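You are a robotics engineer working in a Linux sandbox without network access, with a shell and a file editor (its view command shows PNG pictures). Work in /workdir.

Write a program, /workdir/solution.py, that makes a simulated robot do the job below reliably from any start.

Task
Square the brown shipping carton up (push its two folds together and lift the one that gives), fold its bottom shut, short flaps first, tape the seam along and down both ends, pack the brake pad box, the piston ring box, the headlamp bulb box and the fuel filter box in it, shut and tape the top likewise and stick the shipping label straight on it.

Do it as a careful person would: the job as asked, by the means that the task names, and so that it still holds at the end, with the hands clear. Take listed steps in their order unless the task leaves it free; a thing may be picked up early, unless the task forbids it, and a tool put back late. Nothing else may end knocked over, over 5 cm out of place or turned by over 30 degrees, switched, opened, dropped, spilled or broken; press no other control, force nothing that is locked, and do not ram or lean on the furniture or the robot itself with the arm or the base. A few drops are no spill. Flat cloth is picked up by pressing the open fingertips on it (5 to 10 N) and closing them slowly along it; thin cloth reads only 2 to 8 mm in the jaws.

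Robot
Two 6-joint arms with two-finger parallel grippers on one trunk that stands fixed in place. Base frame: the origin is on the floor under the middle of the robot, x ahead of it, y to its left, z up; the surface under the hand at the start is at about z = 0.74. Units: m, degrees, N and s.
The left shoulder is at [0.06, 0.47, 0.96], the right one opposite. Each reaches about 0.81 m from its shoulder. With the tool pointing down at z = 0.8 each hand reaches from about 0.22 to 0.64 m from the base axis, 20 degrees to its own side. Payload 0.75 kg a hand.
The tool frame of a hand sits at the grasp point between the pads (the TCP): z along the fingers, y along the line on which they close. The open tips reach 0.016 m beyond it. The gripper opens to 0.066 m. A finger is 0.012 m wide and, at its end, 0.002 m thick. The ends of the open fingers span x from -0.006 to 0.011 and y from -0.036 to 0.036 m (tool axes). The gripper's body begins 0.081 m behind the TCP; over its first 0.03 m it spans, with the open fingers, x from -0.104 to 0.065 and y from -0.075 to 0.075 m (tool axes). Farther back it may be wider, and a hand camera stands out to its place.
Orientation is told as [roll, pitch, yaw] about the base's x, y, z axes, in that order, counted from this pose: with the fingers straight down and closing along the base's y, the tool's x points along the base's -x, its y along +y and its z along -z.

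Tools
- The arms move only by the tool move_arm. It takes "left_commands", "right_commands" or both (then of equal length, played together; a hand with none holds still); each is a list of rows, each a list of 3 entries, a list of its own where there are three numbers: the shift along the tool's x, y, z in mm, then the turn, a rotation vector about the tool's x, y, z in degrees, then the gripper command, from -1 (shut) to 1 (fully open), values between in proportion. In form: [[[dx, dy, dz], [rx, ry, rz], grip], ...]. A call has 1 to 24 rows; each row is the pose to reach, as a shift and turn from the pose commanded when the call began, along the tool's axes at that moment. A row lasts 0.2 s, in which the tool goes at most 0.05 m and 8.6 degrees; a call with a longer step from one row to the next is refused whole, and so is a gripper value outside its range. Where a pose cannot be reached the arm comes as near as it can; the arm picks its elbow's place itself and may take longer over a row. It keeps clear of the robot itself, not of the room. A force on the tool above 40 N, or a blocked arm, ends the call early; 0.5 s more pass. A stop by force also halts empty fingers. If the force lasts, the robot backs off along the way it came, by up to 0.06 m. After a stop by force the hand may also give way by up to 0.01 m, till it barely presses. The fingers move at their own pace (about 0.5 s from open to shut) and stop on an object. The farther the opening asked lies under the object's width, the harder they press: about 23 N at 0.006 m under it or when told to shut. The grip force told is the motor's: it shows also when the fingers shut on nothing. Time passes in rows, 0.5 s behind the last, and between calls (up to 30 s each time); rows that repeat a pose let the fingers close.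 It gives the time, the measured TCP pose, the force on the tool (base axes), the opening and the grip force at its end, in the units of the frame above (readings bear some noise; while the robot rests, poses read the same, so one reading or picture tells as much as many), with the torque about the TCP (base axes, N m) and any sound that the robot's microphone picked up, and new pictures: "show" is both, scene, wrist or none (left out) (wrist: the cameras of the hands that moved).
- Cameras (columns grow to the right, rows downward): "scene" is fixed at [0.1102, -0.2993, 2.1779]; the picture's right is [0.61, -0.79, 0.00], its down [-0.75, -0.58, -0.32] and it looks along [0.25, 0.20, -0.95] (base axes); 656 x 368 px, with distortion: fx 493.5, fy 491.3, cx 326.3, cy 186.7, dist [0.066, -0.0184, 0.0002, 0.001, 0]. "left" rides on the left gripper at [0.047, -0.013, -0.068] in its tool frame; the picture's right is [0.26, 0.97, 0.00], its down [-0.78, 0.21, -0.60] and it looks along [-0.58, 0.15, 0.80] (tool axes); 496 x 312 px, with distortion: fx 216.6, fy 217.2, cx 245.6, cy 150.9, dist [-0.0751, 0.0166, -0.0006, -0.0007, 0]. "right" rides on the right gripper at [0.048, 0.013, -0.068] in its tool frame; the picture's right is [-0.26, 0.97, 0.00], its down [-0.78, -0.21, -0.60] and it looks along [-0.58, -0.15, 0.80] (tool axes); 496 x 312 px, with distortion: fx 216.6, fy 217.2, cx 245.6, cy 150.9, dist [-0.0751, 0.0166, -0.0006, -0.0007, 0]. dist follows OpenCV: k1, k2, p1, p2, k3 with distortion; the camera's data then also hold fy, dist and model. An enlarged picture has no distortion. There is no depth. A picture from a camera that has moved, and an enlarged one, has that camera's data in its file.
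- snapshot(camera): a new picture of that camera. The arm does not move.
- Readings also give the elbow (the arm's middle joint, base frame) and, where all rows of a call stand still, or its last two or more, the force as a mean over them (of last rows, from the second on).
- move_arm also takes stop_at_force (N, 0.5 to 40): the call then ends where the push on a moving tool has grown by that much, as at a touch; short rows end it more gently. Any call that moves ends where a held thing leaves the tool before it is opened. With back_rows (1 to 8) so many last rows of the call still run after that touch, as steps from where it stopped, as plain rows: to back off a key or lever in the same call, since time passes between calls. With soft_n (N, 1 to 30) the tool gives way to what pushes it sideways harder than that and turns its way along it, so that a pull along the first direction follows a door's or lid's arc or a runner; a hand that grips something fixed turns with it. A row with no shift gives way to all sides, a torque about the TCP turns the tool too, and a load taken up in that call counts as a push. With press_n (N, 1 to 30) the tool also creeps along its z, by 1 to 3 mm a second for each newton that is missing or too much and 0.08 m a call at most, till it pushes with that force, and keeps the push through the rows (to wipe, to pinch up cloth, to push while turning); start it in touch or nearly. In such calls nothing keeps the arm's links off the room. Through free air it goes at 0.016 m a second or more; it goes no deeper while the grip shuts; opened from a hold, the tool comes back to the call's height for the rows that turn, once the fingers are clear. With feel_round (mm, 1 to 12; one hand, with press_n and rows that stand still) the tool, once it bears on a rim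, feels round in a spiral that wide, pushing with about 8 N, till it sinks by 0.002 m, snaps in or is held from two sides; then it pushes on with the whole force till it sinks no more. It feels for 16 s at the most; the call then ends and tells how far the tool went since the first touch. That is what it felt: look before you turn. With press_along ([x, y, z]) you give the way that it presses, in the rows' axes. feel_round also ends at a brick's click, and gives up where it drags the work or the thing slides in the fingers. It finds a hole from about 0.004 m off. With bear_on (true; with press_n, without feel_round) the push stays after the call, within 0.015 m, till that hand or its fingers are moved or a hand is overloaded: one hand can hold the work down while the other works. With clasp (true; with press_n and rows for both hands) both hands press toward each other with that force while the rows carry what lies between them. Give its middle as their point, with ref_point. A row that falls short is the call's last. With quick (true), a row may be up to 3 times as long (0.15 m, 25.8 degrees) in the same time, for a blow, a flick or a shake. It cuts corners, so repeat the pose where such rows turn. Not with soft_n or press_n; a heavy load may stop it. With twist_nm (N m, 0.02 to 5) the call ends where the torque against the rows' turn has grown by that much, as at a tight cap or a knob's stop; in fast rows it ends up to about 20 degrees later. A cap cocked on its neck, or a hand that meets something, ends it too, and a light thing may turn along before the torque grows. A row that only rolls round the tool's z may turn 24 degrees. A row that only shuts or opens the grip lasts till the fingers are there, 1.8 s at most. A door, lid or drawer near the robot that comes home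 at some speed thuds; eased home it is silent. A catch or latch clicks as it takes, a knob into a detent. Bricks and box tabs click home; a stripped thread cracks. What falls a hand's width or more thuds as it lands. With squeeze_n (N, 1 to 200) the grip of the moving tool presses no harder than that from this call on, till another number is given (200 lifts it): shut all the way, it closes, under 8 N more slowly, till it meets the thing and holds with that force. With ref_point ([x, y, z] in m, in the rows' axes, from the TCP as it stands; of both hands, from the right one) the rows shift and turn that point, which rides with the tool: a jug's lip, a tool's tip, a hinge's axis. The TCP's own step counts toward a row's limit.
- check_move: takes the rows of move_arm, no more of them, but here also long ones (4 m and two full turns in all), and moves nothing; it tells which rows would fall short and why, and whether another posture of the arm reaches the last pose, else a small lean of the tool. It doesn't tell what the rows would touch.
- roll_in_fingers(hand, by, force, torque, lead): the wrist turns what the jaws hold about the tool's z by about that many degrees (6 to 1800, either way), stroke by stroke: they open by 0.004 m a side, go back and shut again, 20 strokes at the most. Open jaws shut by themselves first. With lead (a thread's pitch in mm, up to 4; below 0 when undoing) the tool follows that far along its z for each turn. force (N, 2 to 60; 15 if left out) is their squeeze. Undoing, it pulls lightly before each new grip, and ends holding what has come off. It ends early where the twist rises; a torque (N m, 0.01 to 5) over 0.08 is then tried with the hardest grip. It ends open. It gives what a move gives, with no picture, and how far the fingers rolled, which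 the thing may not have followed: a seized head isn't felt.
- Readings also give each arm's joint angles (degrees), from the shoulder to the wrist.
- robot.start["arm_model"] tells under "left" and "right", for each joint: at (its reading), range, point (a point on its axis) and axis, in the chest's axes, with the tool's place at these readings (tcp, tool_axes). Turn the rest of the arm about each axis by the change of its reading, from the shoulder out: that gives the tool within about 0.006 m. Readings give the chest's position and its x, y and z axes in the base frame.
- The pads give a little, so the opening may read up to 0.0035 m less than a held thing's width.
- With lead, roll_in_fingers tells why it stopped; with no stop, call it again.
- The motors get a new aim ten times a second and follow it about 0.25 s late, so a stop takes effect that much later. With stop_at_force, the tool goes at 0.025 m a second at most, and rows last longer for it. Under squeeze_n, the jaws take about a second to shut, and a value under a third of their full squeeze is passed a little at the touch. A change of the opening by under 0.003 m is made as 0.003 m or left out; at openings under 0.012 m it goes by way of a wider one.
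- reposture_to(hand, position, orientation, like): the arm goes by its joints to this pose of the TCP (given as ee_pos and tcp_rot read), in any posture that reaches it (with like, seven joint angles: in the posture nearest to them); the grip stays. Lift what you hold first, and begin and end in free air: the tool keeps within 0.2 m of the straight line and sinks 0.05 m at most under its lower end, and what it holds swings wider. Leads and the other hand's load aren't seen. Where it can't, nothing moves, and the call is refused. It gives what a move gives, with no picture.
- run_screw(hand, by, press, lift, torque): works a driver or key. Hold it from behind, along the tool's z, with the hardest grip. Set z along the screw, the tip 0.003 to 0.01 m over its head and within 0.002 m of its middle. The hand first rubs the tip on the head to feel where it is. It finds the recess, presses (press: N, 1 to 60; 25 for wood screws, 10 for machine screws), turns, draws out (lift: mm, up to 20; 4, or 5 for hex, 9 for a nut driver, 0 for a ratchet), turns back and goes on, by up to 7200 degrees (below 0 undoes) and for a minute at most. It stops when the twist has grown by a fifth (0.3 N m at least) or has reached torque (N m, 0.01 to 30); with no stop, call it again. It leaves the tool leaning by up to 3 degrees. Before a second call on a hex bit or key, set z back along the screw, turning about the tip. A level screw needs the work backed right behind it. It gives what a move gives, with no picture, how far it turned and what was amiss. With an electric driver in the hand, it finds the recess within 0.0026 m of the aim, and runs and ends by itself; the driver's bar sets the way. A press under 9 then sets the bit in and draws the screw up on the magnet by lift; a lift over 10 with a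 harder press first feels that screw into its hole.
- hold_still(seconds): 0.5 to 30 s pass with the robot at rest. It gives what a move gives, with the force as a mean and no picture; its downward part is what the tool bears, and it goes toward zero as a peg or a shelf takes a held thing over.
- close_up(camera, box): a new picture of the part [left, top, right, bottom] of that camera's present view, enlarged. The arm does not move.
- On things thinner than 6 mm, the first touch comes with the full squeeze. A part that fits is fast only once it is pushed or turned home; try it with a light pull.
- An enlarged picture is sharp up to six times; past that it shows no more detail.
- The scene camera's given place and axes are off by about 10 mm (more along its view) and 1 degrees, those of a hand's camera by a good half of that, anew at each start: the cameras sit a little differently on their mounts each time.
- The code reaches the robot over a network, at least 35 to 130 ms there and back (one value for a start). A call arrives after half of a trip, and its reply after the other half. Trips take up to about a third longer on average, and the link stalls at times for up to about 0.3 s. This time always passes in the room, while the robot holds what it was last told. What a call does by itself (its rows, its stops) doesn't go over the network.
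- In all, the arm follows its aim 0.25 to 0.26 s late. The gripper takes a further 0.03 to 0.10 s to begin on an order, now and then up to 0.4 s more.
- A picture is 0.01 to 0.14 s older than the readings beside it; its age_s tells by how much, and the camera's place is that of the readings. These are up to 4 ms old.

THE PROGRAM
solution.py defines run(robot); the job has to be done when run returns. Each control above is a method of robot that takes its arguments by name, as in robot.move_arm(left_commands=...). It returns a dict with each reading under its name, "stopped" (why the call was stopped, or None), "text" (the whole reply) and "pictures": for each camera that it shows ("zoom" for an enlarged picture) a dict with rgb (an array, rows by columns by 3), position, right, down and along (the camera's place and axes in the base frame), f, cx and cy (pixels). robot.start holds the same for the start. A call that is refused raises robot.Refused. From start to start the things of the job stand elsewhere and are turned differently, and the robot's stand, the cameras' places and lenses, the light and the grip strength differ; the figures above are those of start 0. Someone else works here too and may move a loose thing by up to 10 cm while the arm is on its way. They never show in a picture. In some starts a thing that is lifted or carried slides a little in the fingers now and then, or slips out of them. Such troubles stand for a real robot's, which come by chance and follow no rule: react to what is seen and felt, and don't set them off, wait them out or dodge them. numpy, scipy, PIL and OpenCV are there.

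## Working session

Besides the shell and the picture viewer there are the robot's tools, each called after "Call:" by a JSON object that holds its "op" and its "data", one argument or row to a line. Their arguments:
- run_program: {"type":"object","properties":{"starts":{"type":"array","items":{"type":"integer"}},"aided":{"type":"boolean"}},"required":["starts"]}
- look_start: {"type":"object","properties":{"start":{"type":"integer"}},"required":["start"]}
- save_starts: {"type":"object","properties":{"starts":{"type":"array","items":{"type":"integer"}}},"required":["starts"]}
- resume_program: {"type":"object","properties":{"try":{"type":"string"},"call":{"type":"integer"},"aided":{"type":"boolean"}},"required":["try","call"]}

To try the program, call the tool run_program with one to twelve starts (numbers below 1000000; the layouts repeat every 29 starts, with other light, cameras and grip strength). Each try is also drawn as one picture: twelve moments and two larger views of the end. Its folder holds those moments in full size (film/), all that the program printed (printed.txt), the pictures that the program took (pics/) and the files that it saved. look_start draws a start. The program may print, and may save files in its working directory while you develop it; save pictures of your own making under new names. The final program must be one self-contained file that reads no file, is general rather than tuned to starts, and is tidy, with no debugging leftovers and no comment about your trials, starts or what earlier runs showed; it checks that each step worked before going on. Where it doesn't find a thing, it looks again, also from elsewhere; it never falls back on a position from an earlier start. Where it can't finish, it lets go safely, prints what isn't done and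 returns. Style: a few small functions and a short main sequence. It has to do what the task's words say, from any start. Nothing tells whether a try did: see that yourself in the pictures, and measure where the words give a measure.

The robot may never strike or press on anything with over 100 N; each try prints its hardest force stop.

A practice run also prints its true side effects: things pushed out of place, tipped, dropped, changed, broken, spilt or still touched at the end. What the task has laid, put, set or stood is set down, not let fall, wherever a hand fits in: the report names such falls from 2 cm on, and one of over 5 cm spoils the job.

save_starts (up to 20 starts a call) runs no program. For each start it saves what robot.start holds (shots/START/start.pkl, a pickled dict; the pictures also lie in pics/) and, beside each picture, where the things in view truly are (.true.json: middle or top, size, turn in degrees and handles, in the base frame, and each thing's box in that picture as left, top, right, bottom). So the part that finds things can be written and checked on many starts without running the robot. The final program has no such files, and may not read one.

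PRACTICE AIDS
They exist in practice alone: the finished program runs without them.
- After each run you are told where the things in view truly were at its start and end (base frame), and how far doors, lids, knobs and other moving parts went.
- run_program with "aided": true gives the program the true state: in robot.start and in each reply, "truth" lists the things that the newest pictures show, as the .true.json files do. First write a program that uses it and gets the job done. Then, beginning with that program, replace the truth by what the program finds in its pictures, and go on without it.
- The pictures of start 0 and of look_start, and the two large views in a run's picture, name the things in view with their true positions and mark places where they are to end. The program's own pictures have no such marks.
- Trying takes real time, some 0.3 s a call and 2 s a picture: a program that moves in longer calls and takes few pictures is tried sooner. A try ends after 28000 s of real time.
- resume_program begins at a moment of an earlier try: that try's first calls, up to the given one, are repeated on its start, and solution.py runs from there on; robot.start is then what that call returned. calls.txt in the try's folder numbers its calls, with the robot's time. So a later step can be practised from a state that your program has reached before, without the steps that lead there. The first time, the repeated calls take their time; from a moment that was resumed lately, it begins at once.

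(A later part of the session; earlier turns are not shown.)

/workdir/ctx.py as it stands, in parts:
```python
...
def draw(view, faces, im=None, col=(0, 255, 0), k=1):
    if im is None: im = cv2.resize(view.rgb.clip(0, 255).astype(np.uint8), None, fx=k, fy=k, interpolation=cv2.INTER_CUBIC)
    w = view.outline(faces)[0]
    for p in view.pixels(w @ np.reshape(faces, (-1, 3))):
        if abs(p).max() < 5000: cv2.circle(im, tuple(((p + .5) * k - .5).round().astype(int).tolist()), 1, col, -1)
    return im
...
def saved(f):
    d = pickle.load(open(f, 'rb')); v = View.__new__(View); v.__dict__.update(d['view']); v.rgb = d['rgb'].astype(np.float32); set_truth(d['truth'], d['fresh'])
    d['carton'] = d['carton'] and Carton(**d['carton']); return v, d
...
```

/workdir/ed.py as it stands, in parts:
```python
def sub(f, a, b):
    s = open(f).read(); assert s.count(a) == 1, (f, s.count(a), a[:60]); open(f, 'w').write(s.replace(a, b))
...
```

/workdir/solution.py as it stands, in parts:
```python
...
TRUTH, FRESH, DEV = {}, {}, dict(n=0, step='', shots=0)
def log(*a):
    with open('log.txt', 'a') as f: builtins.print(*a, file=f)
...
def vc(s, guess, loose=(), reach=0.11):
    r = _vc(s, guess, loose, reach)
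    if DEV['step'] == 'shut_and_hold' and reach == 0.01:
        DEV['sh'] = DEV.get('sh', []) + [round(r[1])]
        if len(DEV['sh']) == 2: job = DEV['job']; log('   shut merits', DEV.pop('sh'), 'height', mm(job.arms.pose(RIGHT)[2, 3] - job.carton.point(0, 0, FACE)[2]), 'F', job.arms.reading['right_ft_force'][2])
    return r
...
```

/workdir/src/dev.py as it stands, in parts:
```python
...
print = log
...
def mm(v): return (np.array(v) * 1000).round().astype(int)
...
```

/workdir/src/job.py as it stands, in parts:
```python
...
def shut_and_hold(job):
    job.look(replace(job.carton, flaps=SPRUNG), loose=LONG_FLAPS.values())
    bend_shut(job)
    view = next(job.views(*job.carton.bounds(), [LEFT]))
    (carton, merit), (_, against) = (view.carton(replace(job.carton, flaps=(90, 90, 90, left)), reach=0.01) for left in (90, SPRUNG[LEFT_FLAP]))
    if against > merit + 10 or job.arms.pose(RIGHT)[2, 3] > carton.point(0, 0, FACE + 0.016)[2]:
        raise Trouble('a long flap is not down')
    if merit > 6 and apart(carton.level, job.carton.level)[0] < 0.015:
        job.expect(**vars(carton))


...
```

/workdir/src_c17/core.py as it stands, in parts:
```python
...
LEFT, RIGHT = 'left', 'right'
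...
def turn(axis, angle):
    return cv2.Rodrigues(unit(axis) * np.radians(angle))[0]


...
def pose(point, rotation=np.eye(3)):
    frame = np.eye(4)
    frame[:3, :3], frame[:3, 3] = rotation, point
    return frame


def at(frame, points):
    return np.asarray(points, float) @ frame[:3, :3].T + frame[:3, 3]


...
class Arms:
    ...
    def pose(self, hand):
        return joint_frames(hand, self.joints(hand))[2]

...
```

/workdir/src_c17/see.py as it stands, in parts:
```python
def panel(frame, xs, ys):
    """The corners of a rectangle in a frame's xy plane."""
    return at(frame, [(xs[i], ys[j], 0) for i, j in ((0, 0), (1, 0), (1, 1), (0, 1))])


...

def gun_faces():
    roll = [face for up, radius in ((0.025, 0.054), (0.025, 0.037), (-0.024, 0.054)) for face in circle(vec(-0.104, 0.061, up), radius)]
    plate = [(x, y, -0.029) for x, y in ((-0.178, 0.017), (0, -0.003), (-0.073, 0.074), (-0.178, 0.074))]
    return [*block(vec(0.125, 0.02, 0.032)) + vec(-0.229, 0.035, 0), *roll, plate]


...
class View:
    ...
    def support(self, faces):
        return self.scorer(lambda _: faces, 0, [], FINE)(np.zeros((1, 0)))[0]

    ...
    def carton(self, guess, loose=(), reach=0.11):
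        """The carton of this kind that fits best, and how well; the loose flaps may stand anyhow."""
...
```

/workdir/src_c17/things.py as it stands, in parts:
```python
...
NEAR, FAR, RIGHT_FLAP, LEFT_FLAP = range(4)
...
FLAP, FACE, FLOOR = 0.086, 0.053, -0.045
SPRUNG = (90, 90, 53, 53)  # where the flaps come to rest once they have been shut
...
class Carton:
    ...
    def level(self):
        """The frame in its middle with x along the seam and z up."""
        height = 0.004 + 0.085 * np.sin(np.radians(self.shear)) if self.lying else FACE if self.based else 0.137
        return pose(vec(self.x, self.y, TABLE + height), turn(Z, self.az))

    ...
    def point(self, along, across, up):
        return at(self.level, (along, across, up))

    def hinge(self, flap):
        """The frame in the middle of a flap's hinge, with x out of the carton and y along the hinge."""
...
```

```bash
cd /workdir && cat > t26.py <<'E'
exec(open('ctx.py').read())
def rim(c,angle):
    return [panel(c.hinge(LEFT_FLAP) @ pose(0*Z, turn(Y,-90-angle)), (FLAP-1e-4, FLAP), (-0.117,0.117))]
ims=[]
for f in sorted(glob.glob('runs/*/*shut_and_hold_scene.pkl'))[-229:]:
    try: v,d=saved(f)
    except Exception as e: continue
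    c=d['carton']; h=at(inv(c.frame),d['hands'][RIGHT][:3,3])
    if abs(h[2]-.06)>.015 or abs(h[0]+.067)>.015: continue
    (k,m),(k2,m2)=(v.carton(replace(c,flaps=(90,90,90,l)),reach=.01) for l in (90,53))
    b=k if m>m2 else k2
    s=[v.support(rim(b,a)) for a in range(47,58,2)]
    print(f[5:24], round(m),round(m2), 'rim',round(max(s),1), 47+2*int(np.argmax(s)), 'own', round(v.support(rim(k2,k2.flaps[3])),1), round(k2.flaps[3]), 'moved', mm(at(inv(c.level),b.level[:3,3]))[:2], flush=True)
    if max(s)>0 or m2>m+5: ims.append((draw(v,rim(b,53)),f[5:24]+f' {max(s):.1f}'))
montage([i for i,_ in ims],5,'v/a.png',(330,248),[t for _,t in ims])
E
time python3 t26.py
```

```text
136_start23/0261_sh 9 8 rim -1.5 55 own -1.9 50 moved [-1  2]
136_start5/0227_shu 25 28 rim -0.2 47 own -0.5 53 moved [-1  2]
136_start5/0380_shu 26 26 rim -0.0 51 own -0.2 53 moved [-1  2]
136_start5/0562_shu 24 26 rim 0.4 51 own -0.3 53 moved [-1  4]
136_start8/0224_shu 15 17 rim -1.5 51 own -1.7 53 moved [-1  3]
136_start8/0259_shu 18 19 rim -1.3 51 own -1.5 53 moved [-1  7]
136_start8/0409_shu 7 18 rim -1.4 57 own 5.4 45 moved [ -3 -18]
136_start8/0450_shu 5 20 rim -1.4 53 own 5.5 46 moved [ -7 -18]
136_start8/0491_shu 6 22 rim -1.5 57 own 6.1 45 moved [ -6 -17]
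136_start8/0530_shu 11 7 rim -1.9 55 own -1.3 53 moved [ 0 28]
139_start25/0211_sh 12 9 rim -1.4 57 own -1.8 53 moved [-1  4]
139_start25/0362_sh 27 14 rim -1.3 51 own 7.3 43 moved [1 3]
139_start25/0486_sh 6 6 rim 0.9 51 own -0.0 52 moved [0 2]
139_start25/0516_sh 6 5 rim 0.7 51 own -0.1 52 moved [1 2]
139_start34/0419_sh 12 20 rim -1.6 53 own -1.6 53 moved [0 3]
139_start34/0580_sh 21 20 rim 9.7 49 own 4.5 51 moved [-1  2]
139_start34/0741_sh 21 24 rim 10.1 49 own 5.4 51 moved [-1  2]
139_start34/1143_sh 14 19 rim -1.4 47 own -1.5 53 moved [-1  0]
139_start34/1296_sh 22 22 rim 10.4 49 own 4.3 50 moved [1 0]
139_start34/1403_sh 23 24 rim 9.8 49 own 5.4 50 moved [1 0]
139_start42/0209_sh 17 18 rim -1.2 51 own -1.2 53 moved [-1 -1]
139_start42/0369_sh 30 30 rim 10.3 53 own 4.2 53 moved [0 2]
139_start42/0487_sh 31 27 rim 11.3 53 own 6.2 53 moved [0 2]
147_start44/0345_sh 10 18 rim -1.4 55 own -1.8 57 moved [0 2]
148_start25/0213_sh 13 11 rim -1.4 49 own -2.0 52 moved [-1  3]
151_start34/0285_sh 11 18 rim -1.6 51 own -1.9 54 moved [-4  4]
151_start34/0798_sh 13 19 rim -1.4 57 own -1.8 53 moved [5 0]
151_start56/0372_sh 11 17 rim -1.4 47 own -1.9 53 moved [-2  7]
151_start58/0275_sh 14 22 rim -1.2 47 own -1.6 54 moved [-1  5]
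151_start58/0783_sh 16 18 rim -1.5 55 own -1.5 54 moved [-1  1]
151_start58/0868_sh 17 17 rim -1.4 55 own -1.4 55 moved [-1 -1]
151_start59/0267_sh 18 22 rim -1.3 53 own -1.4 53 moved [0 4]
151_start59/0858_sh 19 20 rim -1.4 51 own -1.5 54 moved [-1  1]
151_start68/0274_sh 13 21 rim -1.5 53 own -1.5 53 moved [1 0]
151_start68/0779_sh 20 16 rim -1.4 53 own -1.8 53 moved [-1  1]
151_start71/0263_sh 23 20 rim 2.6 51 own 1.6 54 moved [ 5 -1]
151_start73/0280_sh 10 20 rim -0.8 55 own -1.2 56 moved [ 1 -1]
151_start73/0312_sh 10 19 rim -1.4 57 own -1.4 58 moved [-2  2]
151_start73/0843_sh 11 18 rim -1.2 47 own -1.6 55 moved [-4  0]
151_start80/0289_sh 13 24 rim -1.2 53 own -1.2 53 moved [-3  8]
151_start80/0781_sh 17 22 rim -1.5 53 own -1.5 53 moved [-2  3]
151_start86/0324_sh 15 19 rim -1.5 49 own -2.1 53 moved [-1  0]
153_start118/0268_s 11 16 rim -1.1 51 own -1.7 53 moved [0 1]
153_start118/0960_s 14 17 rim -1.4 51 own -1.7 53 moved [-1  0]
153_start124/0281_s 21 20 rim -1.3 47 own -1.4 53 moved [1 3]
153_start124/0792_s 27 20 rim -1.3 55 own 10.2 75 moved [-1  0]
154_start120/0279_s 15 7 rim -1.4 53 own 11.1 72 moved [5 1]
154_start120/0799_s 26 23 rim -1.4 51 own 11.2 68 moved [ 0 -1]
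154_start122/0276_s 16 23 rim -1.1 51 own -1.4 53 moved [1 1]
154_start122/0792_s 15 22 rim -1.2 51 own -1.8 53 moved [-1 -2]
154_start123/0273_s 24 24 rim -0.4 47 own -1.8 53 moved [-1 -1]
154_start123/0788_s 19 21 rim -0.6 55 own -0.7 53 moved [0 1]
154_start125/0282_s 34 29 rim -1.5 53 own -0.5 40 moved [2 4]
154_start125/0810_s 44 31 rim -1.1 53 own -1.0 54 moved [0 2]
154_start128/0289_s 26 26 rim -0.0 47 own -0.3 53 moved [0 3]
154_start128/0826_s 25 24 rim -0.1 57 own -0.7 47 moved [0 0]
154_start130/0292_s 10 19 rim -0.7 47 own -2.0 54 moved [0 1]
154_start130/0798_s 10 18 rim -1.3 53 own -1.2 54 moved [-2  0]
154_start132/0400_s 15 6 rim -1.4 53 own -1.5 53 moved [5 3]
154_start132/0913_s 25 20 rim -1.3 55 own 8.8 55 moved [-1  0]
154_start133/0273_s 13 21 rim -1.4 57 own -1.5 53 moved [6 4]
154_start143/0270_s 15 7 rim -1.6 53 own 10.4 73 moved [-1  5]
154_start143/0785_s 19 19 rim -1.2 51 own -1.4 52 moved [0 0]
178_start296/0289_s 18 31 rim -1.2 53 own -1.2 53 moved [-1  2]
178_start296/0320_s 19 32 rim -1.2 55 own -1.5 52 moved [-2  2]
178_start296/0350_s 17 32 rim -1.3 51 own -1.5 53 moved [-2  2]
real	2m38.894s
user	4m17.975s
sys	0m0.926s
```

View /workdir/v/a.png

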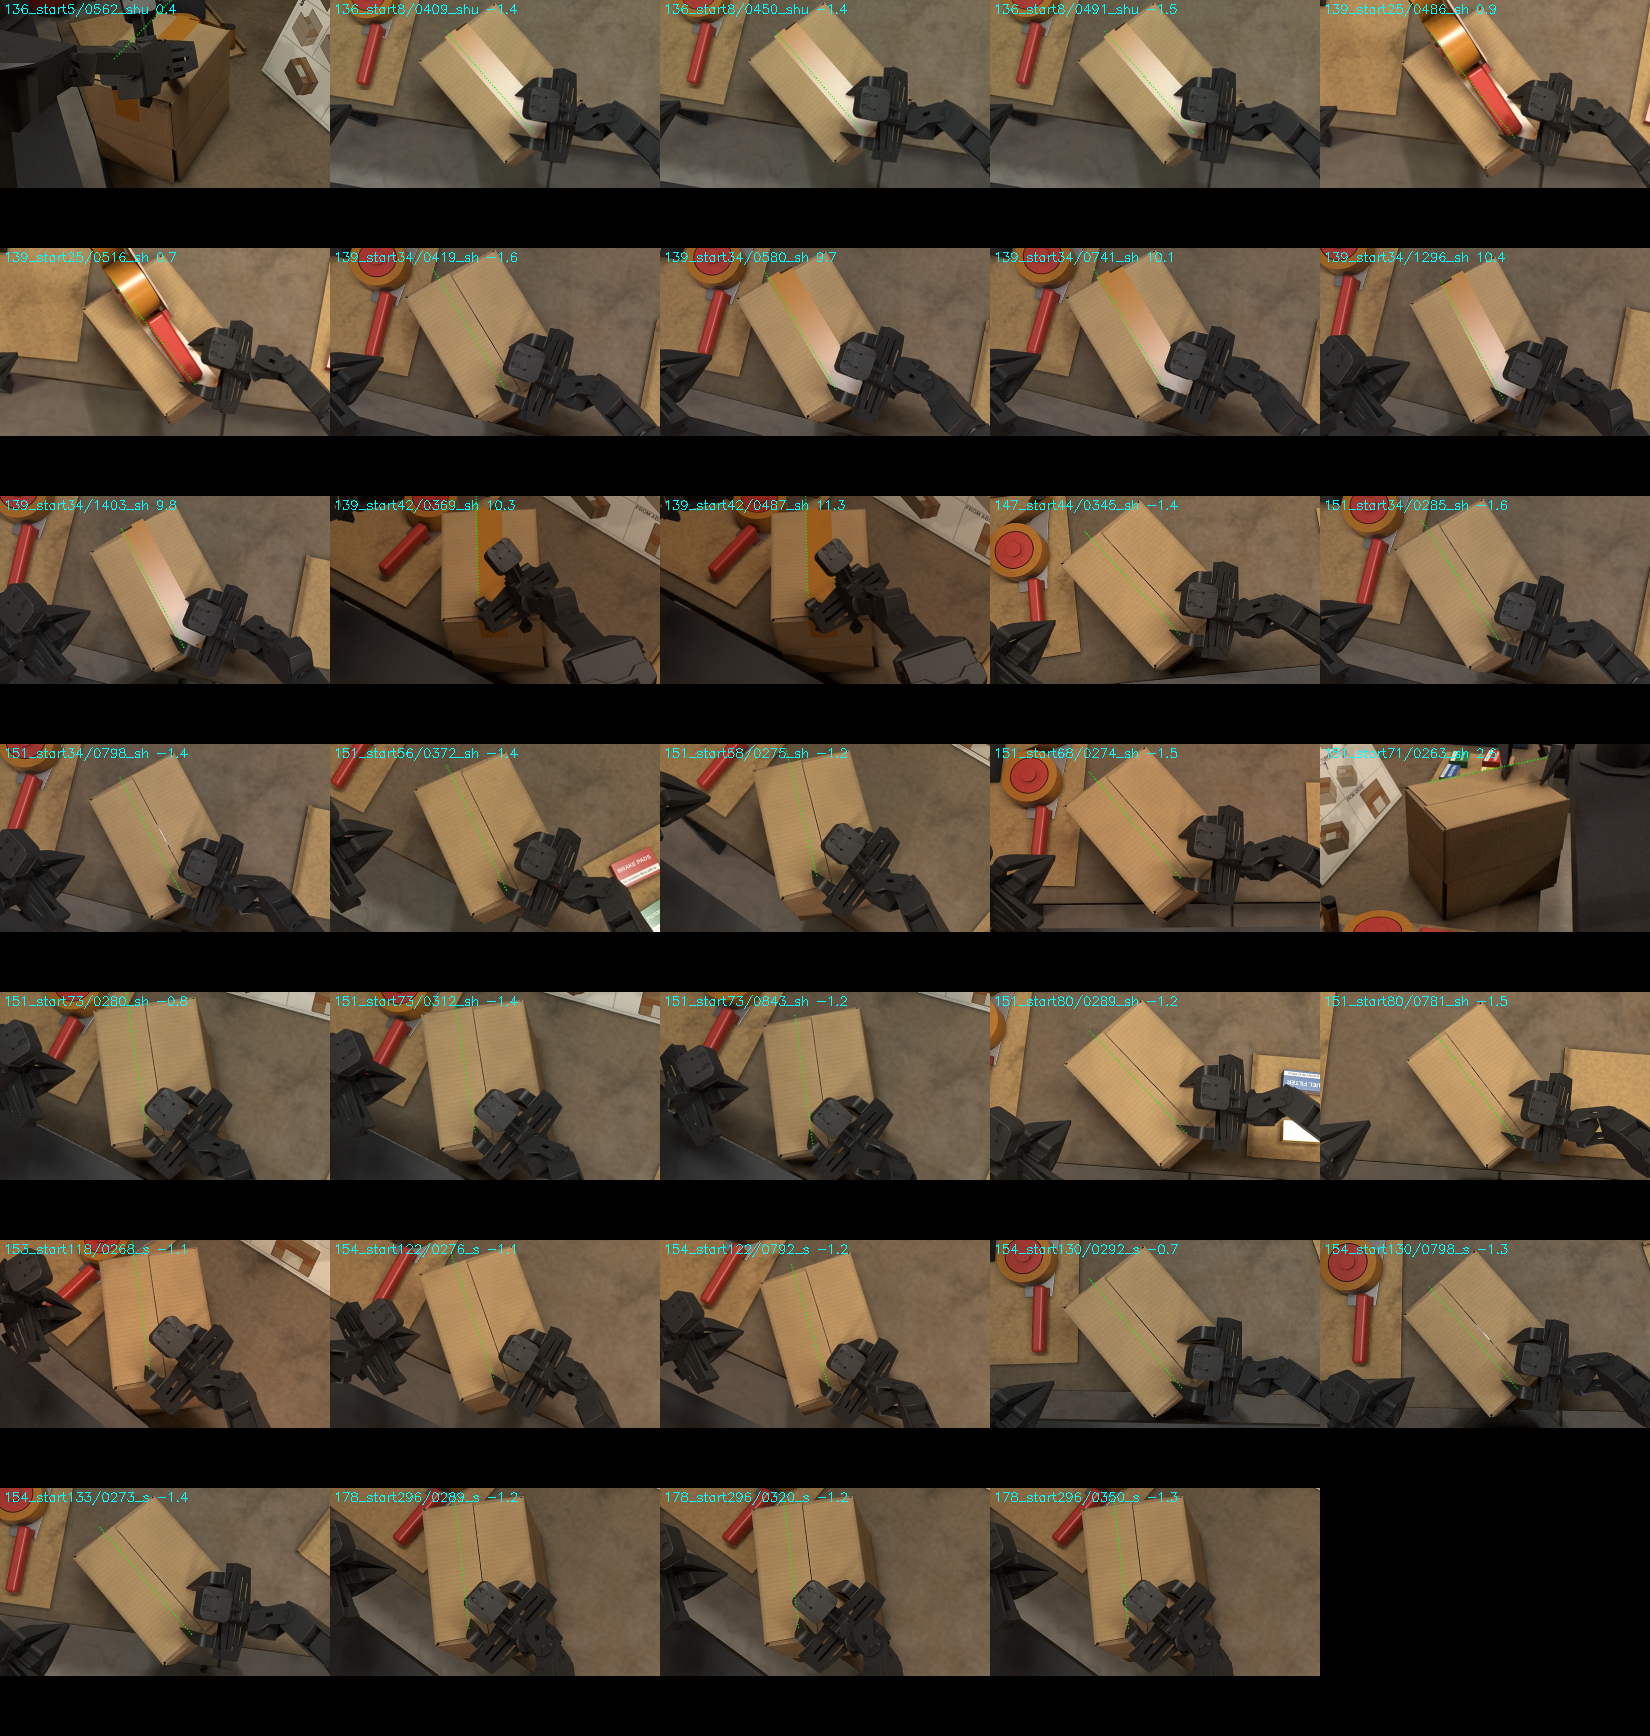

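```bash
cd /workdir && python3 - <<'E'
from ed import *
sub(S,"def gun_faces():",'''def rim(carton, flap):
    """A sliver along the free edge of a long flap."""
    return [panel(carton.hinge(flap) @ pose(0 * Z, turn(Y, -90 - carton.flaps[flap])), (FLAP - 1e-4, FLAP), (-0.117, 0.117))]


def gun_faces():''')
sub(J,"""    (carton, merit), (_, against) = (view.carton(replace(job.carton, flaps=(90, 90, 90, left)), reach=0.01) for left in (90, SPRUNG[LEFT_FLAP]))
    if against > merit + 10 or job.arms.pose(RIGHT)[2, 3] > carton.point(0, 0, FACE + 0.016)[2]:
""","""    (carton, merit), (sprung, against) = (view.carton(replace(job.carton, flaps=(90, 90, 90, left)), reach=0.01)
                                          for left in (90, SPRUNG[LEFT_FLAP]))
    left_is_up = against > merit + 5 and sprung.flaps[LEFT_FLAP] < 62 and view.support(rim(sprung, LEFT_FLAP)) > 3
    if left_is_up or job.arms.pose(RIGHT)[2, 3] > carton.point(0, 0, FACE + 0.016)[2]:
""")
E
grep -n "rim" src/see.py | head; sed -n '/== 11/,$p' runs/177_start293/log.txt | cut -c1-200; sed -n '/== 1 /,/== 2/p' runs/177_start292/log.txt | cut -c1-200; grep -h "^==" runs/177_start291/log.txt
```

```text
36:def rim(carton, flap):
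254:        rims = vec(*LABEL, 0) * [[(along, across, 0) for along in np.linspace(0, 0.4, 5)] for across in (-0.44, 0.44)]
255:        inner, outer = min(self.tint(at(frame, rim))[0] for rim in rims), self.tint(at(frame, np.vstack(rims) * (1, 1.3, 0)))[0]
== 11 shut_and_tape 784 t=1276
  827 tape gun [348 242] -5 m 33 err [-2 -5  0] 0
   held  [ 3  0 -8] ASIDE-13 f5 [  4   1 -13] ASIDE-13 f3 [ 4 13  5] f8 [2 6 1] f5.5
  987 (0.373,0.008) az 42 sh 92 based m 67 
   BARE tape [47 47 45 43 41 41] [ 2  1 32] [58 61 61 62 62 60] [56 55 55]
  1005 tape gun [351 242] -2 m 32 err [-2 -7  0] 1
   held  [ 5  1 -1] ASIDE-3 f3
   BARE tape [47 46 43 41 37 37] [ 3  4 31] [58 61 61 62 60 60] [56 55 56]
   held  [5 1 0] f5.5
   tape [46 44 44 40 36 34] [39 38 33] [58 60 62 62 61 60] [56 56 55]
== 12 put_label_on 1159 t=1781
   labelled False LABEL [362 217  31] yaw -43 tilt 0
  1167 label [501 410] -2 m 33 err [-3 -3  0] 0
   labelled True LABEL [ 2 36 54] yaw 1 tilt 1
== end call 1212 t 1867.1
== 1 square_up 74 t=190
  76 (0.436,-0.091) az 83 sh 2 lying fl [0 0 0 0] m 32 
   touch l 16.8 F12
  84 (0.436,-0.061) az 83 sh 2 lying fl [0 0 0 0] m 33 
   touch l 2.4 F12 r 2.4 F4
   NOTE 96 stopped in row 3 (left hand): the force on the tool passed its limit at 40 N (the readings are from after the stop); the commanded pose is now the measured one
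Trouble in trying to square the carton up: a fingertip slipped off its fold
  104 (0.439,-0.094) az 85 sh 2 lying fl [0 0 0 0] m 31 gauge [-4. -2. -1.]
   touch l 16.0 F22
  114 (0.427,-0.064) az 84 sh 2 lying fl [0 0 0 0] m 31 
   touch l 1.8 F30 r 1.1 F17
   NOTE 124 stopped in row 3 (left hand): the force on the tool passed its limit at 42 N (the readings are from after the stop); the commanded pose is now the measured one
  140 (0.442,-0.034) az 83 sh 89 lying fl [ 2  1 -2  2] m 32 
   wrist (0.439,-0.033) az 82 sh 89 lying fl [ 1  1 -2  2] 
== 2 stand_up 145 t=330
== 0 survey 0 t=0
== 1 square_up 78 t=206
== 2 stand_up 109 t=275
== 3 spread 132 t=312
== 4 fold_short_flaps 158 t=365
== 5 shut_and_tape 244 t=507
== 6 tip_over 437 t=777
== 7 stand_up 472 t=830
== 8 spread 493 t=867
== 9 pack 515 t=908
== 10 fold_short_flaps 696 t=1204
== 11 shut_and_tape 788 t=1343
== 12 put_label_on 972 t=1591
== end call 1025 t 1678.0
```

```bash
cd /workdir && sed -i 's/^def rim(carton, flap)/def free_edge(carton, flap)/' src/see.py && sed -i 's/view.support(rim(sprung/view.support(free_edge(sprung/' src/job.py && python3 - <<'E'
from ed import *
sub(D,"if len(DEV['sh']) == 2: job = DEV['job']; log('   shut merits', DEV.pop('sh'),","if len(DEV['sh']) == 2: job = DEV['job']; log('   shut merits', DEV.pop('sh'), round(s.support(free_edge(r[0], LEFT_FLAP)), 1),")
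E
./b.py && python3 -c "exec(open('solution.py').read())"
```

```text
(no output)
```

Call:
{"op": "run_program", "data": {
  "starts": [298,299,300,301,302,303,304,305,306,307],
  "aided": true
}}

```text
start 298: the program ran to its end; ended at 1868 s after 1187 calls; force stops 0; side effects: none; picture: runs/179_start298/film.png
truly, at the start (base frame, m): brake pad box middle [0.626, -0.402, 0.764], turned -176.0 degrees; brown shipping carton inside top [0.43, 0.08, 0.828], turned -91.0 degrees; piston ring box middle [0.613, -0.303, 0.76], turned -169.0 degrees; headlamp bulb box middle [0.477, -0.422, 0.769], turned -171.0 degrees; fuel filter box middle [0.464, -0.323, 0.768], turned -174.0 degrees; shipping label middle [0.588, 0.519, 0.824], turned -91.0 degrees; brown shipping carton left bottom flap middle [0.385, 0.116, 0.749], turned to 0.0 degrees (shut 90.0, open 0.0); brown shipping carton front bottom flap middle [0.381, 0.081, 0.742], turned to 0.0 degrees (shut 90.0, open 0.0); brown shipping carton back bottom flap middle [0.379, -0.089, 0.752], turned to 0.0 degrees (shut 90.0, open 0.0); brown shipping carton left wall middle [0.475, 0.115, 0.749], turned to 2.0 degrees (shut 90.0, open 0.0); brown shipping carton back wall middle [0.472, -0.09, 0.752], turned to 178.0 degrees (shut 90.0, open 0.0); brown shipping carton left top flap middle [0.565, 0.113, 0.749], turned to 0.0 degrees (shut 90.0, open 0.0); brown shipping carton front top flap middle [0.569, 0.078, 0.742], turned to 0.0 degrees (shut 90.0, open 0.0); brown shipping carton back top flap middle [0.566, -0.092, 0.752], turned to 0.0 degrees (shut 90.0, open 0.0); red tape gun middle [0.524, 0.373, 0.778], turned -1.0 degrees; spares board middle [0.535, -0.364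, 0.75], turned 98.0 degrees
truly, at the end (base frame, m): brown shipping carton middle [0.475, -0.025, 0.792], turned -133.0 degrees; shipping label middle [0.382, 0.062, 0.846], turned 137.0 degrees; brown shipping carton front top flap middle [0.443, 0.005, 0.843], turned to 90.2 degrees (shut 90.0, open 0.0); brown shipping carton left top flap middle [0.463, 0.089, 0.839], turned to 90.4 degrees (shut 90.0, open 0.0); brown shipping carton right top flap middle [0.355, -0.025, 0.839], turned to 90.5 degrees (shut 90.0, open 0.0); brown shipping carton back top flap middle [0.375, 0.059, 0.843], turned to 90.1 degrees (shut 90.0, open 0.0); brown shipping carton left wall middle [0.491, 0.122, 0.792], turned to 87.8 degrees (shut 90.0, open 0.0); brown shipping carton right wall middle [0.327, -0.058, 0.792], turned to 87.8 degrees (shut 90.0, open 0.0); brown shipping carton back wall middle [0.343, 0.088, 0.792], turned to 92.2 degrees (shut 90.0, open 0.0); brown shipping carton back bottom flap middle [0.375, 0.059, 0.742], turned to 90.0 degrees (shut 90.0, open 0.0); carton leaflet middle [0.846, 0.087, 0.873], turned -92.0 degrees; red tape gun middle [0.531, 0.377, 0.778], turned -1.0 degrees; spares board middle [0.535, -0.364, 0.75], turned 98.0 degrees; tape board middle [0.527, 0.438, 0.75], turned -91.0 degrees
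truly, parts that move: brown shipping carton left bottom flap turns from 90 (shut) to 0 (open) degrees: 0 at the start, 0 to 152 on the way, 89.8 at the end; brown shipping carton front bottom flap turns from 90 (shut) to 0 (open) degrees: 0 at the start, -46.8 to 90.3 on the way, 90 at the end; brown shipping carton back bottom flap turns from 90 (shut) to 0 (open) degrees: 0 at the start, -47 to 90.3 on the way, 90 at the end; brown shipping carton left wall turns from 90 (shut) to 0 (open) degrees: 2 at the start, 2 to 135 on the way, 87.8 at the end; brown shipping carton back wall turns from 90 (shut) to 0 (open) degrees: 178 at the start, 45 to 178 on the way, 92.2 at the end; brown shipping carton left top flap turns from 90 (shut) to 0 (open) degrees: 0 at the start, 0 to 151.5 on the way, 90.4 at the end; brown shipping carton front top flap turns from 90 (shut) to 0 (open) degrees: 0 at the start, -45.6 to 90.3 on the way, 90.2 at the end; brown shipping carton back top flap turns from 90 (shut) to 0 (open) degrees: 0 at the start, -47.3 to 90.3 on the way, 90.1 at the end

start 299: the program ran to its end; ended at 1591 s after 1052 calls; force stops 0; side effects: none; picture: runs/179_start299/film.png
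truly, at the start (base frame, m): brake pad box middle [0.636, -0.421, 0.764], turned -156.0 degrees; brown shipping carton inside top [0.391, 0.052, 0.828], turned -78.0 degrees; piston ring box middle [0.589, -0.333, 0.76], turned -149.0 degrees; headlamp bulb box middle [0.504, -0.493, 0.769], turned -151.0 degrees; fuel filter box middle [0.457, -0.405, 0.768], turned -154.0 degrees; shipping label middle [0.526, 0.463, 0.824], turned -93.0 degrees; brown shipping carton left bottom flap middle [0.339, 0.077, 0.749], turned to 0.0 degrees (shut 90.0, open 0.0); brown shipping carton front bottom flap middle [0.343, 0.042, 0.742], turned to 0.0 degrees (shut 90.0, open 0.0); brown shipping carton left wall middle [0.427, 0.096, 0.749], turned to 2.0 degrees (shut 90.0, open 0.0); brown shipping carton back bottom flap middle [0.378, -0.124, 0.752], turned to 0.0 degrees (shut 90.0, open 0.0); brown shipping carton left top flap middle [0.515, 0.115, 0.749], turned to 0.0 degrees (shut 90.0, open 0.0); brown shipping carton back wall middle [0.47, -0.105, 0.752], turned to 178.0 degrees (shut 90.0, open 0.0); brown shipping carton front top flap middle [0.526, 0.081, 0.742], turned to 0.0 degrees (shut 90.0, open 0.0); red tape gun middle [0.457, 0.32, 0.778], turned -3.0 degrees; brown shipping carton back top flap middle [0.562, -0.085, 0.752], turned to 0.0 degrees (shut 90.0, open 0.0); spares board middle [0.538, -0.418, 0.75], turned 118.0 degrees
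truly, at the end (base frame, m): brown shipping carton middle [0.428, -0.052, 0.792], turned -137.0 degrees; shipping label middle [0.341, 0.036, 0.846], turned 133.0 degrees; brown shipping carton front top flap middle [0.399, -0.021, 0.843], turned to 90.2 degrees (shut 90.0, open 0.0); brown shipping carton left top flap middle [0.425, 0.062, 0.839], turned to 90.3 degrees (shut 90.0, open 0.0); brown shipping carton back top flap middle [0.334, 0.038, 0.843], turned to 90.1 degrees (shut 90.0, open 0.0); brown shipping carton left wall middle [0.455, 0.092, 0.792], turned to 87.7 degrees (shut 90.0, open 0.0); brown shipping carton right top flap middle [0.308, -0.044, 0.839], turned to 90.0 degrees (shut 90.0, open 0.0); brown shipping carton back wall middle [0.304, 0.07, 0.792], turned to 92.3 degrees (shut 90.0, open 0.0); carton leaflet middle [0.81, 0.005, 0.873], turned -88.0 degrees; brown shipping carton right wall middle [0.278, -0.075, 0.792], turned to 87.7 degrees (shut 90.0, open 0.0); red tape gun middle [0.464, 0.32, 0.778], turned -2.0 degrees; spares board middle [0.538, -0.418, 0.75], turned 118.0 degrees; tape board middle [0.462, 0.385, 0.75], turned -93.0 degrees
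truly, parts that move: brown shipping carton left bottom flap turns from 90 (shut) to 0 (open) degrees: 0 at the start, 0 to 152.3 on the way, 89.8 at the end; brown shipping carton front bottom flap turns from 90 (shut) to 0 (open) degrees: 0 at the start, -43.7 to 90.3 on the way, 90 at the end; brown shipping carton left wall turns from 90 (shut) to 0 (open) degrees: 2 at the start, 2 to 135 on the way, 87.7 at the end; brown shipping carton back bottom flap turns from 90 (shut) to 0 (open) degrees: 0 at the start, -45.8 to 90.3 on the way, 90 at the end; brown shipping carton left top flap turns from 90 (shut) to 0 (open) degrees: 0 at the start, 0 to 151.8 on the way, 90.3 at the end; brown shipping carton back wall turns from 90 (shut) to 0 (open) degrees: 178 at the start, 45 to 178 on the way, 92.3 at the end; brown shipping carton front top flap turns from 90 (shut) to 0 (open) degrees: 0 at the start, -46.8 to 90.3 on the way, 90.2 at the end; brown shipping carton back top flap turns from 90 (shut) to 0 (open) degrees: 0 at the start, -46 to 90.3 on the way, 90.1 at the end

start 300: the program ran to its end; ended at 1547 s after 1009 calls; force stops 0; side effects: none; picture: runs/179_start300/film.png
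truly, at the start (base frame, m): brake pad box middle [0.42, -0.368, 0.764], turned -95.0 degrees; brown shipping carton inside top [0.367, 0.023, 0.828], turned -86.0 degrees; piston ring box middle [0.32, -0.366, 0.76], turned -88.0 degrees; headlamp bulb box middle [0.417, -0.518, 0.769], turned -90.0 degrees; fuel filter box middle [0.317, -0.516, 0.768], turned -93.0 degrees; shipping label middle [0.504, 0.408, 0.824], turned -92.0 degrees; brown shipping carton left bottom flap middle [0.319, 0.055, 0.749], turned to 0.0 degrees (shut 90.0, open 0.0); brown shipping carton left wall middle [0.409, 0.062, 0.749], turned to 2.0 degrees (shut 90.0, open 0.0); brown shipping carton front bottom flap middle [0.318, 0.02, 0.742], turned to 0.0 degrees (shut 90.0, open 0.0); brown shipping carton left top flap middle [0.499, 0.068, 0.749], turned to 0.0 degrees (shut 90.0, open 0.0); brown shipping carton front top flap middle [0.505, 0.033, 0.742], turned to 0.0 degrees (shut 90.0, open 0.0); red tape gun middle [0.438, 0.263, 0.778], turned -2.0 degrees; brown shipping carton back bottom flap middle [0.33, -0.149, 0.752], turned to 0.0 degrees (shut 90.0, open 0.0); spares board middle [0.368, -0.452, 0.75], turned 179.0 degrees; brown shipping carton back wall middle [0.423, -0.143, 0.752], turned to 178.0 degrees (shut 90.0, open 0.0); brown shipping carton right wall middle [0.426, -0.178, 0.745], turned to 2.0 degrees (shut 90.0, open 0.0)
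truly, at the end (base frame, m): brown shipping carton middle [0.44, -0.052, 0.792], turned -137.0 degrees; shipping label middle [0.358, 0.037, 0.846], turned 132.0 degrees; brown shipping carton front top flap middle [0.411, -0.02, 0.843], turned to 90.2 degrees (shut 90.0, open 0.0); brown shipping carton left top flap middle [0.437, 0.062, 0.839], turned to 90.0 degrees (shut 90.0, open 0.0); brown shipping carton right top flap middle [0.32, -0.043, 0.839], turned to 90.1 degrees (shut 90.0, open 0.0); brown shipping carton back top flap middle [0.346, 0.039, 0.843], turned to 90.0 degrees (shut 90.0, open 0.0); brown shipping carton left wall middle [0.467, 0.093, 0.792], turned to 87.8 degrees (shut 90.0, open 0.0); brown shipping carton right wall middle [0.289, -0.074, 0.792], turned to 87.8 degrees (shut 90.0, open 0.0); brown shipping carton back wall middle [0.317, 0.071, 0.792], turned to 92.2 degrees (shut 90.0, open 0.0); brown shipping carton right bottom flap middle [0.32, -0.043, 0.745], turned to 89.7 degrees (shut 90.0, open 0.0); carton leaflet middle [0.768, -0.016, 0.873], turned -95.0 degrees; red tape gun middle [0.445, 0.261, 0.778], turned -3.0 degrees; tape board middle [0.441, 0.328, 0.75], turned -92.0 degrees; label feeder middle [0.53, 0.407, 0.786], turned -92.0 degrees
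truly, parts that move: brown shipping carton left bottom flap turns from 90 (shut) to 0 (open) degrees: 0 at the start, 0 to 152.1 on the way, 89.8 at the end; brown shipping carton left wall turns from 90 (shut) to 0 (open) degrees: 2 at the start, 2 to 135 on the way, 87.8 at the end; brown shipping carton front bottom flap turns from 90 (shut) to 0 (open) degrees: 0 at the start, -46.6 to 90.3 on the way, 90 at the end; brown shipping carton left top flap turns from 90 (shut) to 0 (open) degrees: 0 at the start, 0 to 151.3 on the way, 90 at the end; brown shipping carton front top flap turns from 90 (shut) to 0 (open) degrees: 0 at the start, -45.8 to 90.3 on the way, 90.2 at the end; brown shipping carton back bottom flap turns from 90 (shut) to 0 (open) degrees: 0 at the start, -43.5 to 90.3 on the way, 90 at the end; brown shipping carton back wall turns from 90 (shut) to 0 (open) degrees: 178 at the start, 45 to 178 on the way, 92.2 at the end; brown shipping carton right wall turns from 90 (shut) to 0 (open) degrees: 2 at the start, 2 to 135 on the way, 87.8 at the end

start 301: the program ran to its end; ended at 1535 s after 1017 calls; force stops 0; side effects: none; picture: runs/179_start301/film.png
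truly, at the start (base frame, m): brake pad box middle [0.664, -0.362, 0.764], turned -178.0 degrees; brown shipping carton inside top [0.387, 0.086, 0.828], turned -85.0 degrees; piston ring box middle [0.653, -0.263, 0.76], turned -171.0 degrees; headlamp bulb box middle [0.515, -0.378, 0.769], turned -173.0 degrees; fuel filter box middle [0.504, -0.279, 0.768], turned -176.0 degrees; shipping label middle [0.505, 0.572, 0.824], turned -90.0 degrees; brown shipping carton left bottom flap middle [0.339, 0.117, 0.749], turned to 0.0 degrees (shut 90.0, open 0.0); brown shipping carton front bottom flap middle [0.338, 0.081, 0.742], turned to 0.0 degrees (shut 90.0, open 0.0); brown shipping carton left wall middle [0.428, 0.125, 0.749], turned to 2.0 degrees (shut 90.0, open 0.0); orange work t-shirt middle [0.482, -0.693, 0.788], its own corners (two of the hem, then the upper outer ends) [[0.481, -0.565, 0.754], [0.507, -0.701, 0.746], [0.36, -0.59, 0.745], [0.547, -0.614, 0.745]], the middle of its top edge [0.453, -0.822, 0.749], 13% lying open; laundry basket middle [0.465, -0.695, 0.782], turned -90.0 degrees; brown shipping carton back bottom flap middle [0.354, -0.088, 0.752], turned to 0.0 degrees (shut 90.0, open 0.0); brown shipping carton left top flap middle [0.518, 0.133, 0.749], turned to 0.0 degrees (shut 90.0, open 0.0); brown shipping carton front top flap middle [0.525, 0.099, 0.742], turned to 0.0 degrees (shut 90.0, open 0.0); brown shipping carton back wall middle [0.447, -0.079, 0.752], turned to 178.0 degrees (shut 90.0, open 0.0); brown shipping carton back top flap middle [0.541, -0.071, 0.752], turned to 0.0 degrees (shut 90.0, open 0.0)
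truly, at the end (base frame, m): brown shipping carton middle [0.438, -0.049, 0.792], turned -137.0 degrees; shipping label middle [0.351, 0.039, 0.846], turned 134.0 degrees; brown shipping carton front top flap middle [0.408, -0.018, 0.843], turned to 90.2 degrees (shut 90.0, open 0.0); brown shipping carton left top flap middle [0.434, 0.064, 0.839], turned to 90.2 degrees (shut 90.0, open 0.0); brown shipping carton back top flap middle [0.344, 0.041, 0.843], turned to 90.2 degrees (shut 90.0, open 0.0); brown shipping carton right top flap middle [0.317, -0.041, 0.839], turned to 90.6 degrees (shut 90.0, open 0.0); brown shipping carton left wall middle [0.464, 0.095, 0.792], turned to 87.8 degrees (shut 90.0, open 0.0); brown shipping carton right wall middle [0.287, -0.072, 0.792], turned to 87.8 degrees (shut 90.0, open 0.0); brown shipping carton back wall middle [0.314, 0.072, 0.792], turned to 92.2 degrees (shut 90.0, open 0.0); brown shipping carton right bottom flap middle [0.317, -0.041, 0.745], turned to 89.7 degrees (shut 90.0, open 0.0); spares board middle [0.574, -0.322, 0.75], turned 96.0 degrees; carton leaflet middle [0.804, 0.079, 0.873], turned -106.0 degrees; red tape gun middle [0.442, 0.426, 0.778], turned 2.0 degrees
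truly, parts that move: brown shipping carton left bottom flap turns from 90 (shut) to 0 (open) degrees: 0 at the start, 0 to 152.3 on the way, 89.8 at the end; brown shipping carton front bottom flap turns from 90 (shut) to 0 (open) degrees: 0 at the start, -45.2 to 90.3 on the way, 90 at the end; brown shipping carton left wall turns from 90 (shut) to 0 (open) degrees: 2 at the start, 2 to 135 on the way, 87.8 at the end; brown shipping carton back bottom flap turns from 90 (shut) to 0 (open) degrees: 0 at the start, -43.4 to 90.3 on the way, 90 at the end; brown shipping carton left top flap turns from 90 (shut) to 0 (open) degrees: 0 at the start, 0 to 152 on the way, 90.2 at the end; brown shipping carton front top flap turns from 90 (shut) to 0 (open) degrees: 0 at the start, -45.4 to 90.3 on the way, 90.2 at the end; brown shipping carton back wall turns from 90 (shut) to 0 (open) degrees: 178 at the start, 45 to 178 on the way, 92.2 at the end; brown shipping carton back top flap turns from 90 (shut) to 0 (open) degrees: 0 at the start, -45.3 to 90.3 on the way, 90.2 at the end

start 302: the program ran to its end; ended at 1621 s after 1020 calls; force stops 0; side effects: none; picture: runs/179_start302/film.png
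truly, at the start (base frame, m): brake pad box middle [0.524, -0.424, 0.764], turned 167.0 degrees; brown shipping carton inside top [0.389, 0.097, 0.828], turned -81.0 degrees; piston ring box middle [0.54, -0.325, 0.76], turned 174.0 degrees; headlamp bulb box middle [0.376, -0.4, 0.769], turned 172.0 degrees; fuel filter box middle [0.392, -0.301, 0.768], turned 169.0 degrees; shipping label middle [0.504, 0.503, 0.824], turned -92.0 degrees; brown shipping carton back bottom flap middle [0.368, -0.078, 0.752], turned to 0.0 degrees (shut 90.0, open 0.0); brown shipping carton left bottom flap middle [0.339, 0.125, 0.749], turned to 0.0 degrees (shut 90.0, open 0.0); brown shipping carton back wall middle [0.46, -0.063, 0.752], turned to 178.0 degrees (shut 90.0, open 0.0); brown shipping carton front bottom flap middle [0.341, 0.09, 0.742], turned to 0.0 degrees (shut 90.0, open 0.0); brown shipping carton left wall middle [0.428, 0.139, 0.749], turned to 2.0 degrees (shut 90.0, open 0.0); spares board middle [0.448, -0.361, 0.75], turned 81.0 degrees; brown shipping carton back top flap middle [0.553, -0.049, 0.752], turned to 0.0 degrees (shut 90.0, open 0.0); brown shipping carton left top flap middle [0.517, 0.153, 0.749], turned to 0.0 degrees (shut 90.0, open 0.0); brown shipping carton front top flap middle [0.526, 0.119, 0.742], turned to 0.0 degrees (shut 90.0, open 0.0); red tape gun middle [0.438, 0.358, 0.778], turned -2.0 degrees
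truly, at the end (base frame, m): brown shipping carton middle [0.445, -0.049, 0.792], turned -140.0 degrees; shipping label middle [0.368, 0.048, 0.845], turned 129.0 degrees; brown shipping carton left top flap middle [0.447, 0.065, 0.839], turned to 90.6 degrees (shut 90.0, open 0.0); brown shipping carton back top flap middle [0.356, 0.047, 0.843], turned to 90.1 degrees (shut 90.0, open 0.0); brown shipping carton front top flap middle [0.417, -0.016, 0.843], turned to 90.2 degrees (shut 90.0, open 0.0); brown shipping carton left wall middle [0.479, 0.095, 0.792], turned to 87.8 degrees (shut 90.0, open 0.0); brown shipping carton back wall middle [0.328, 0.079, 0.792], turned to 92.2 degrees (shut 90.0, open 0.0); brown shipping carton right top flap middle [0.326, -0.035, 0.839], turned to 90.2 degrees (shut 90.0, open 0.0); red tape gun middle [0.452, 0.354, 0.778], turned -3.0 degrees; brown shipping carton right wall middle [0.294, -0.064, 0.792], turned to 87.8 degrees (shut 90.0, open 0.0); tape board middle [0.442, 0.423, 0.75], turned -92.0 degrees
truly, parts that move: brown shipping carton back bottom flap turns from 90 (shut) to 0 (open) degrees: 0 at the start, -40.5 to 90.4 on the way, 90 at the end; brown shipping carton left bottom flap turns from 90 (shut) to 0 (open) degrees: 0 at the start, 0 to 151.6 on the way, 89.8 at the end; brown shipping carton back wall turns from 90 (shut) to 0 (open) degrees: 178 at the start, 45 to 178 on the way, 92.2 at the end; brown shipping carton front bottom flap turns from 90 (shut) to 0 (open) degrees: 0 at the start, -45.1 to 90.4 on the way, 90 at the end; brown shipping carton left wall turns from 90 (shut) to 0 (open) degrees: 2 at the start, 2 to 135 on the way, 87.8 at the end; brown shipping carton back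 top flap turns from 90 (shut) to 0 (open) degrees: 0 at the start, -45.4 to 90.3 on the way, 90.1 at the end; brown shipping carton left top flap turns from 90 (shut) to 0 (open) degrees: 0 at the start, 0 to 151.5 on the way, 90.6 at the end; brown shipping carton front top flap turns from 90 (shut) to 0 (open) degrees: 0 at the start, -44.3 to 90.3 on the way, 90.2 at the end

start 303: the program ran to its end; ended at 1911 s after 1214 calls; force stops 0; side effects: none; picture: runs/179_start303/film.png
truly, at the start (base frame, m): brake pad box middle [0.389, -0.589, 0.764], turned 86.0 degrees; brown shipping carton inside top [0.358, -0.017, 0.828], turned -90.0 degrees; piston ring box middle [0.489, -0.589, 0.76], turned 93.0 degrees; headlamp bulb box middle [0.39, -0.439, 0.769], turned 91.0 degrees; fuel filter box middle [0.49, -0.439, 0.768], turned 88.0 degrees; shipping label middle [0.499, 0.373, 0.824], turned -90.0 degrees; brown shipping carton left bottom flap middle [0.313, 0.018, 0.749], turned to 0.0 degrees (shut 90.0, open 0.0); brown shipping carton left wall middle [0.403, 0.018, 0.749], turned to 2.0 degrees (shut 90.0, open 0.0); brown shipping carton front bottom flap middle [0.309, -0.017, 0.742], turned to 0.0 degrees (shut 90.0, open 0.0); brown shipping carton left top flap middle [0.493, 0.018, 0.749], turned to 0.0 degrees (shut 90.0, open 0.0); brown shipping carton front top flap middle [0.497, -0.017, 0.742], turned to 0.0 degrees (shut 90.0, open 0.0); brown shipping carton back bottom flap middle [0.309, -0.187, 0.752], turned to 0.0 degrees (shut 90.0, open 0.0); brown shipping carton back wall middle [0.403, -0.187, 0.752], turned to 178.0 degrees (shut 90.0, open 0.0); red tape gun middle [0.438, 0.226, 0.778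], turned 0.0 degrees; brown shipping carton back top flap middle [0.497, -0.187, 0.752], turned to 0.0 degrees (shut 90.0, open 0.0); tape board middle [0.439, 0.291, 0.75], turned -90.0 degrees
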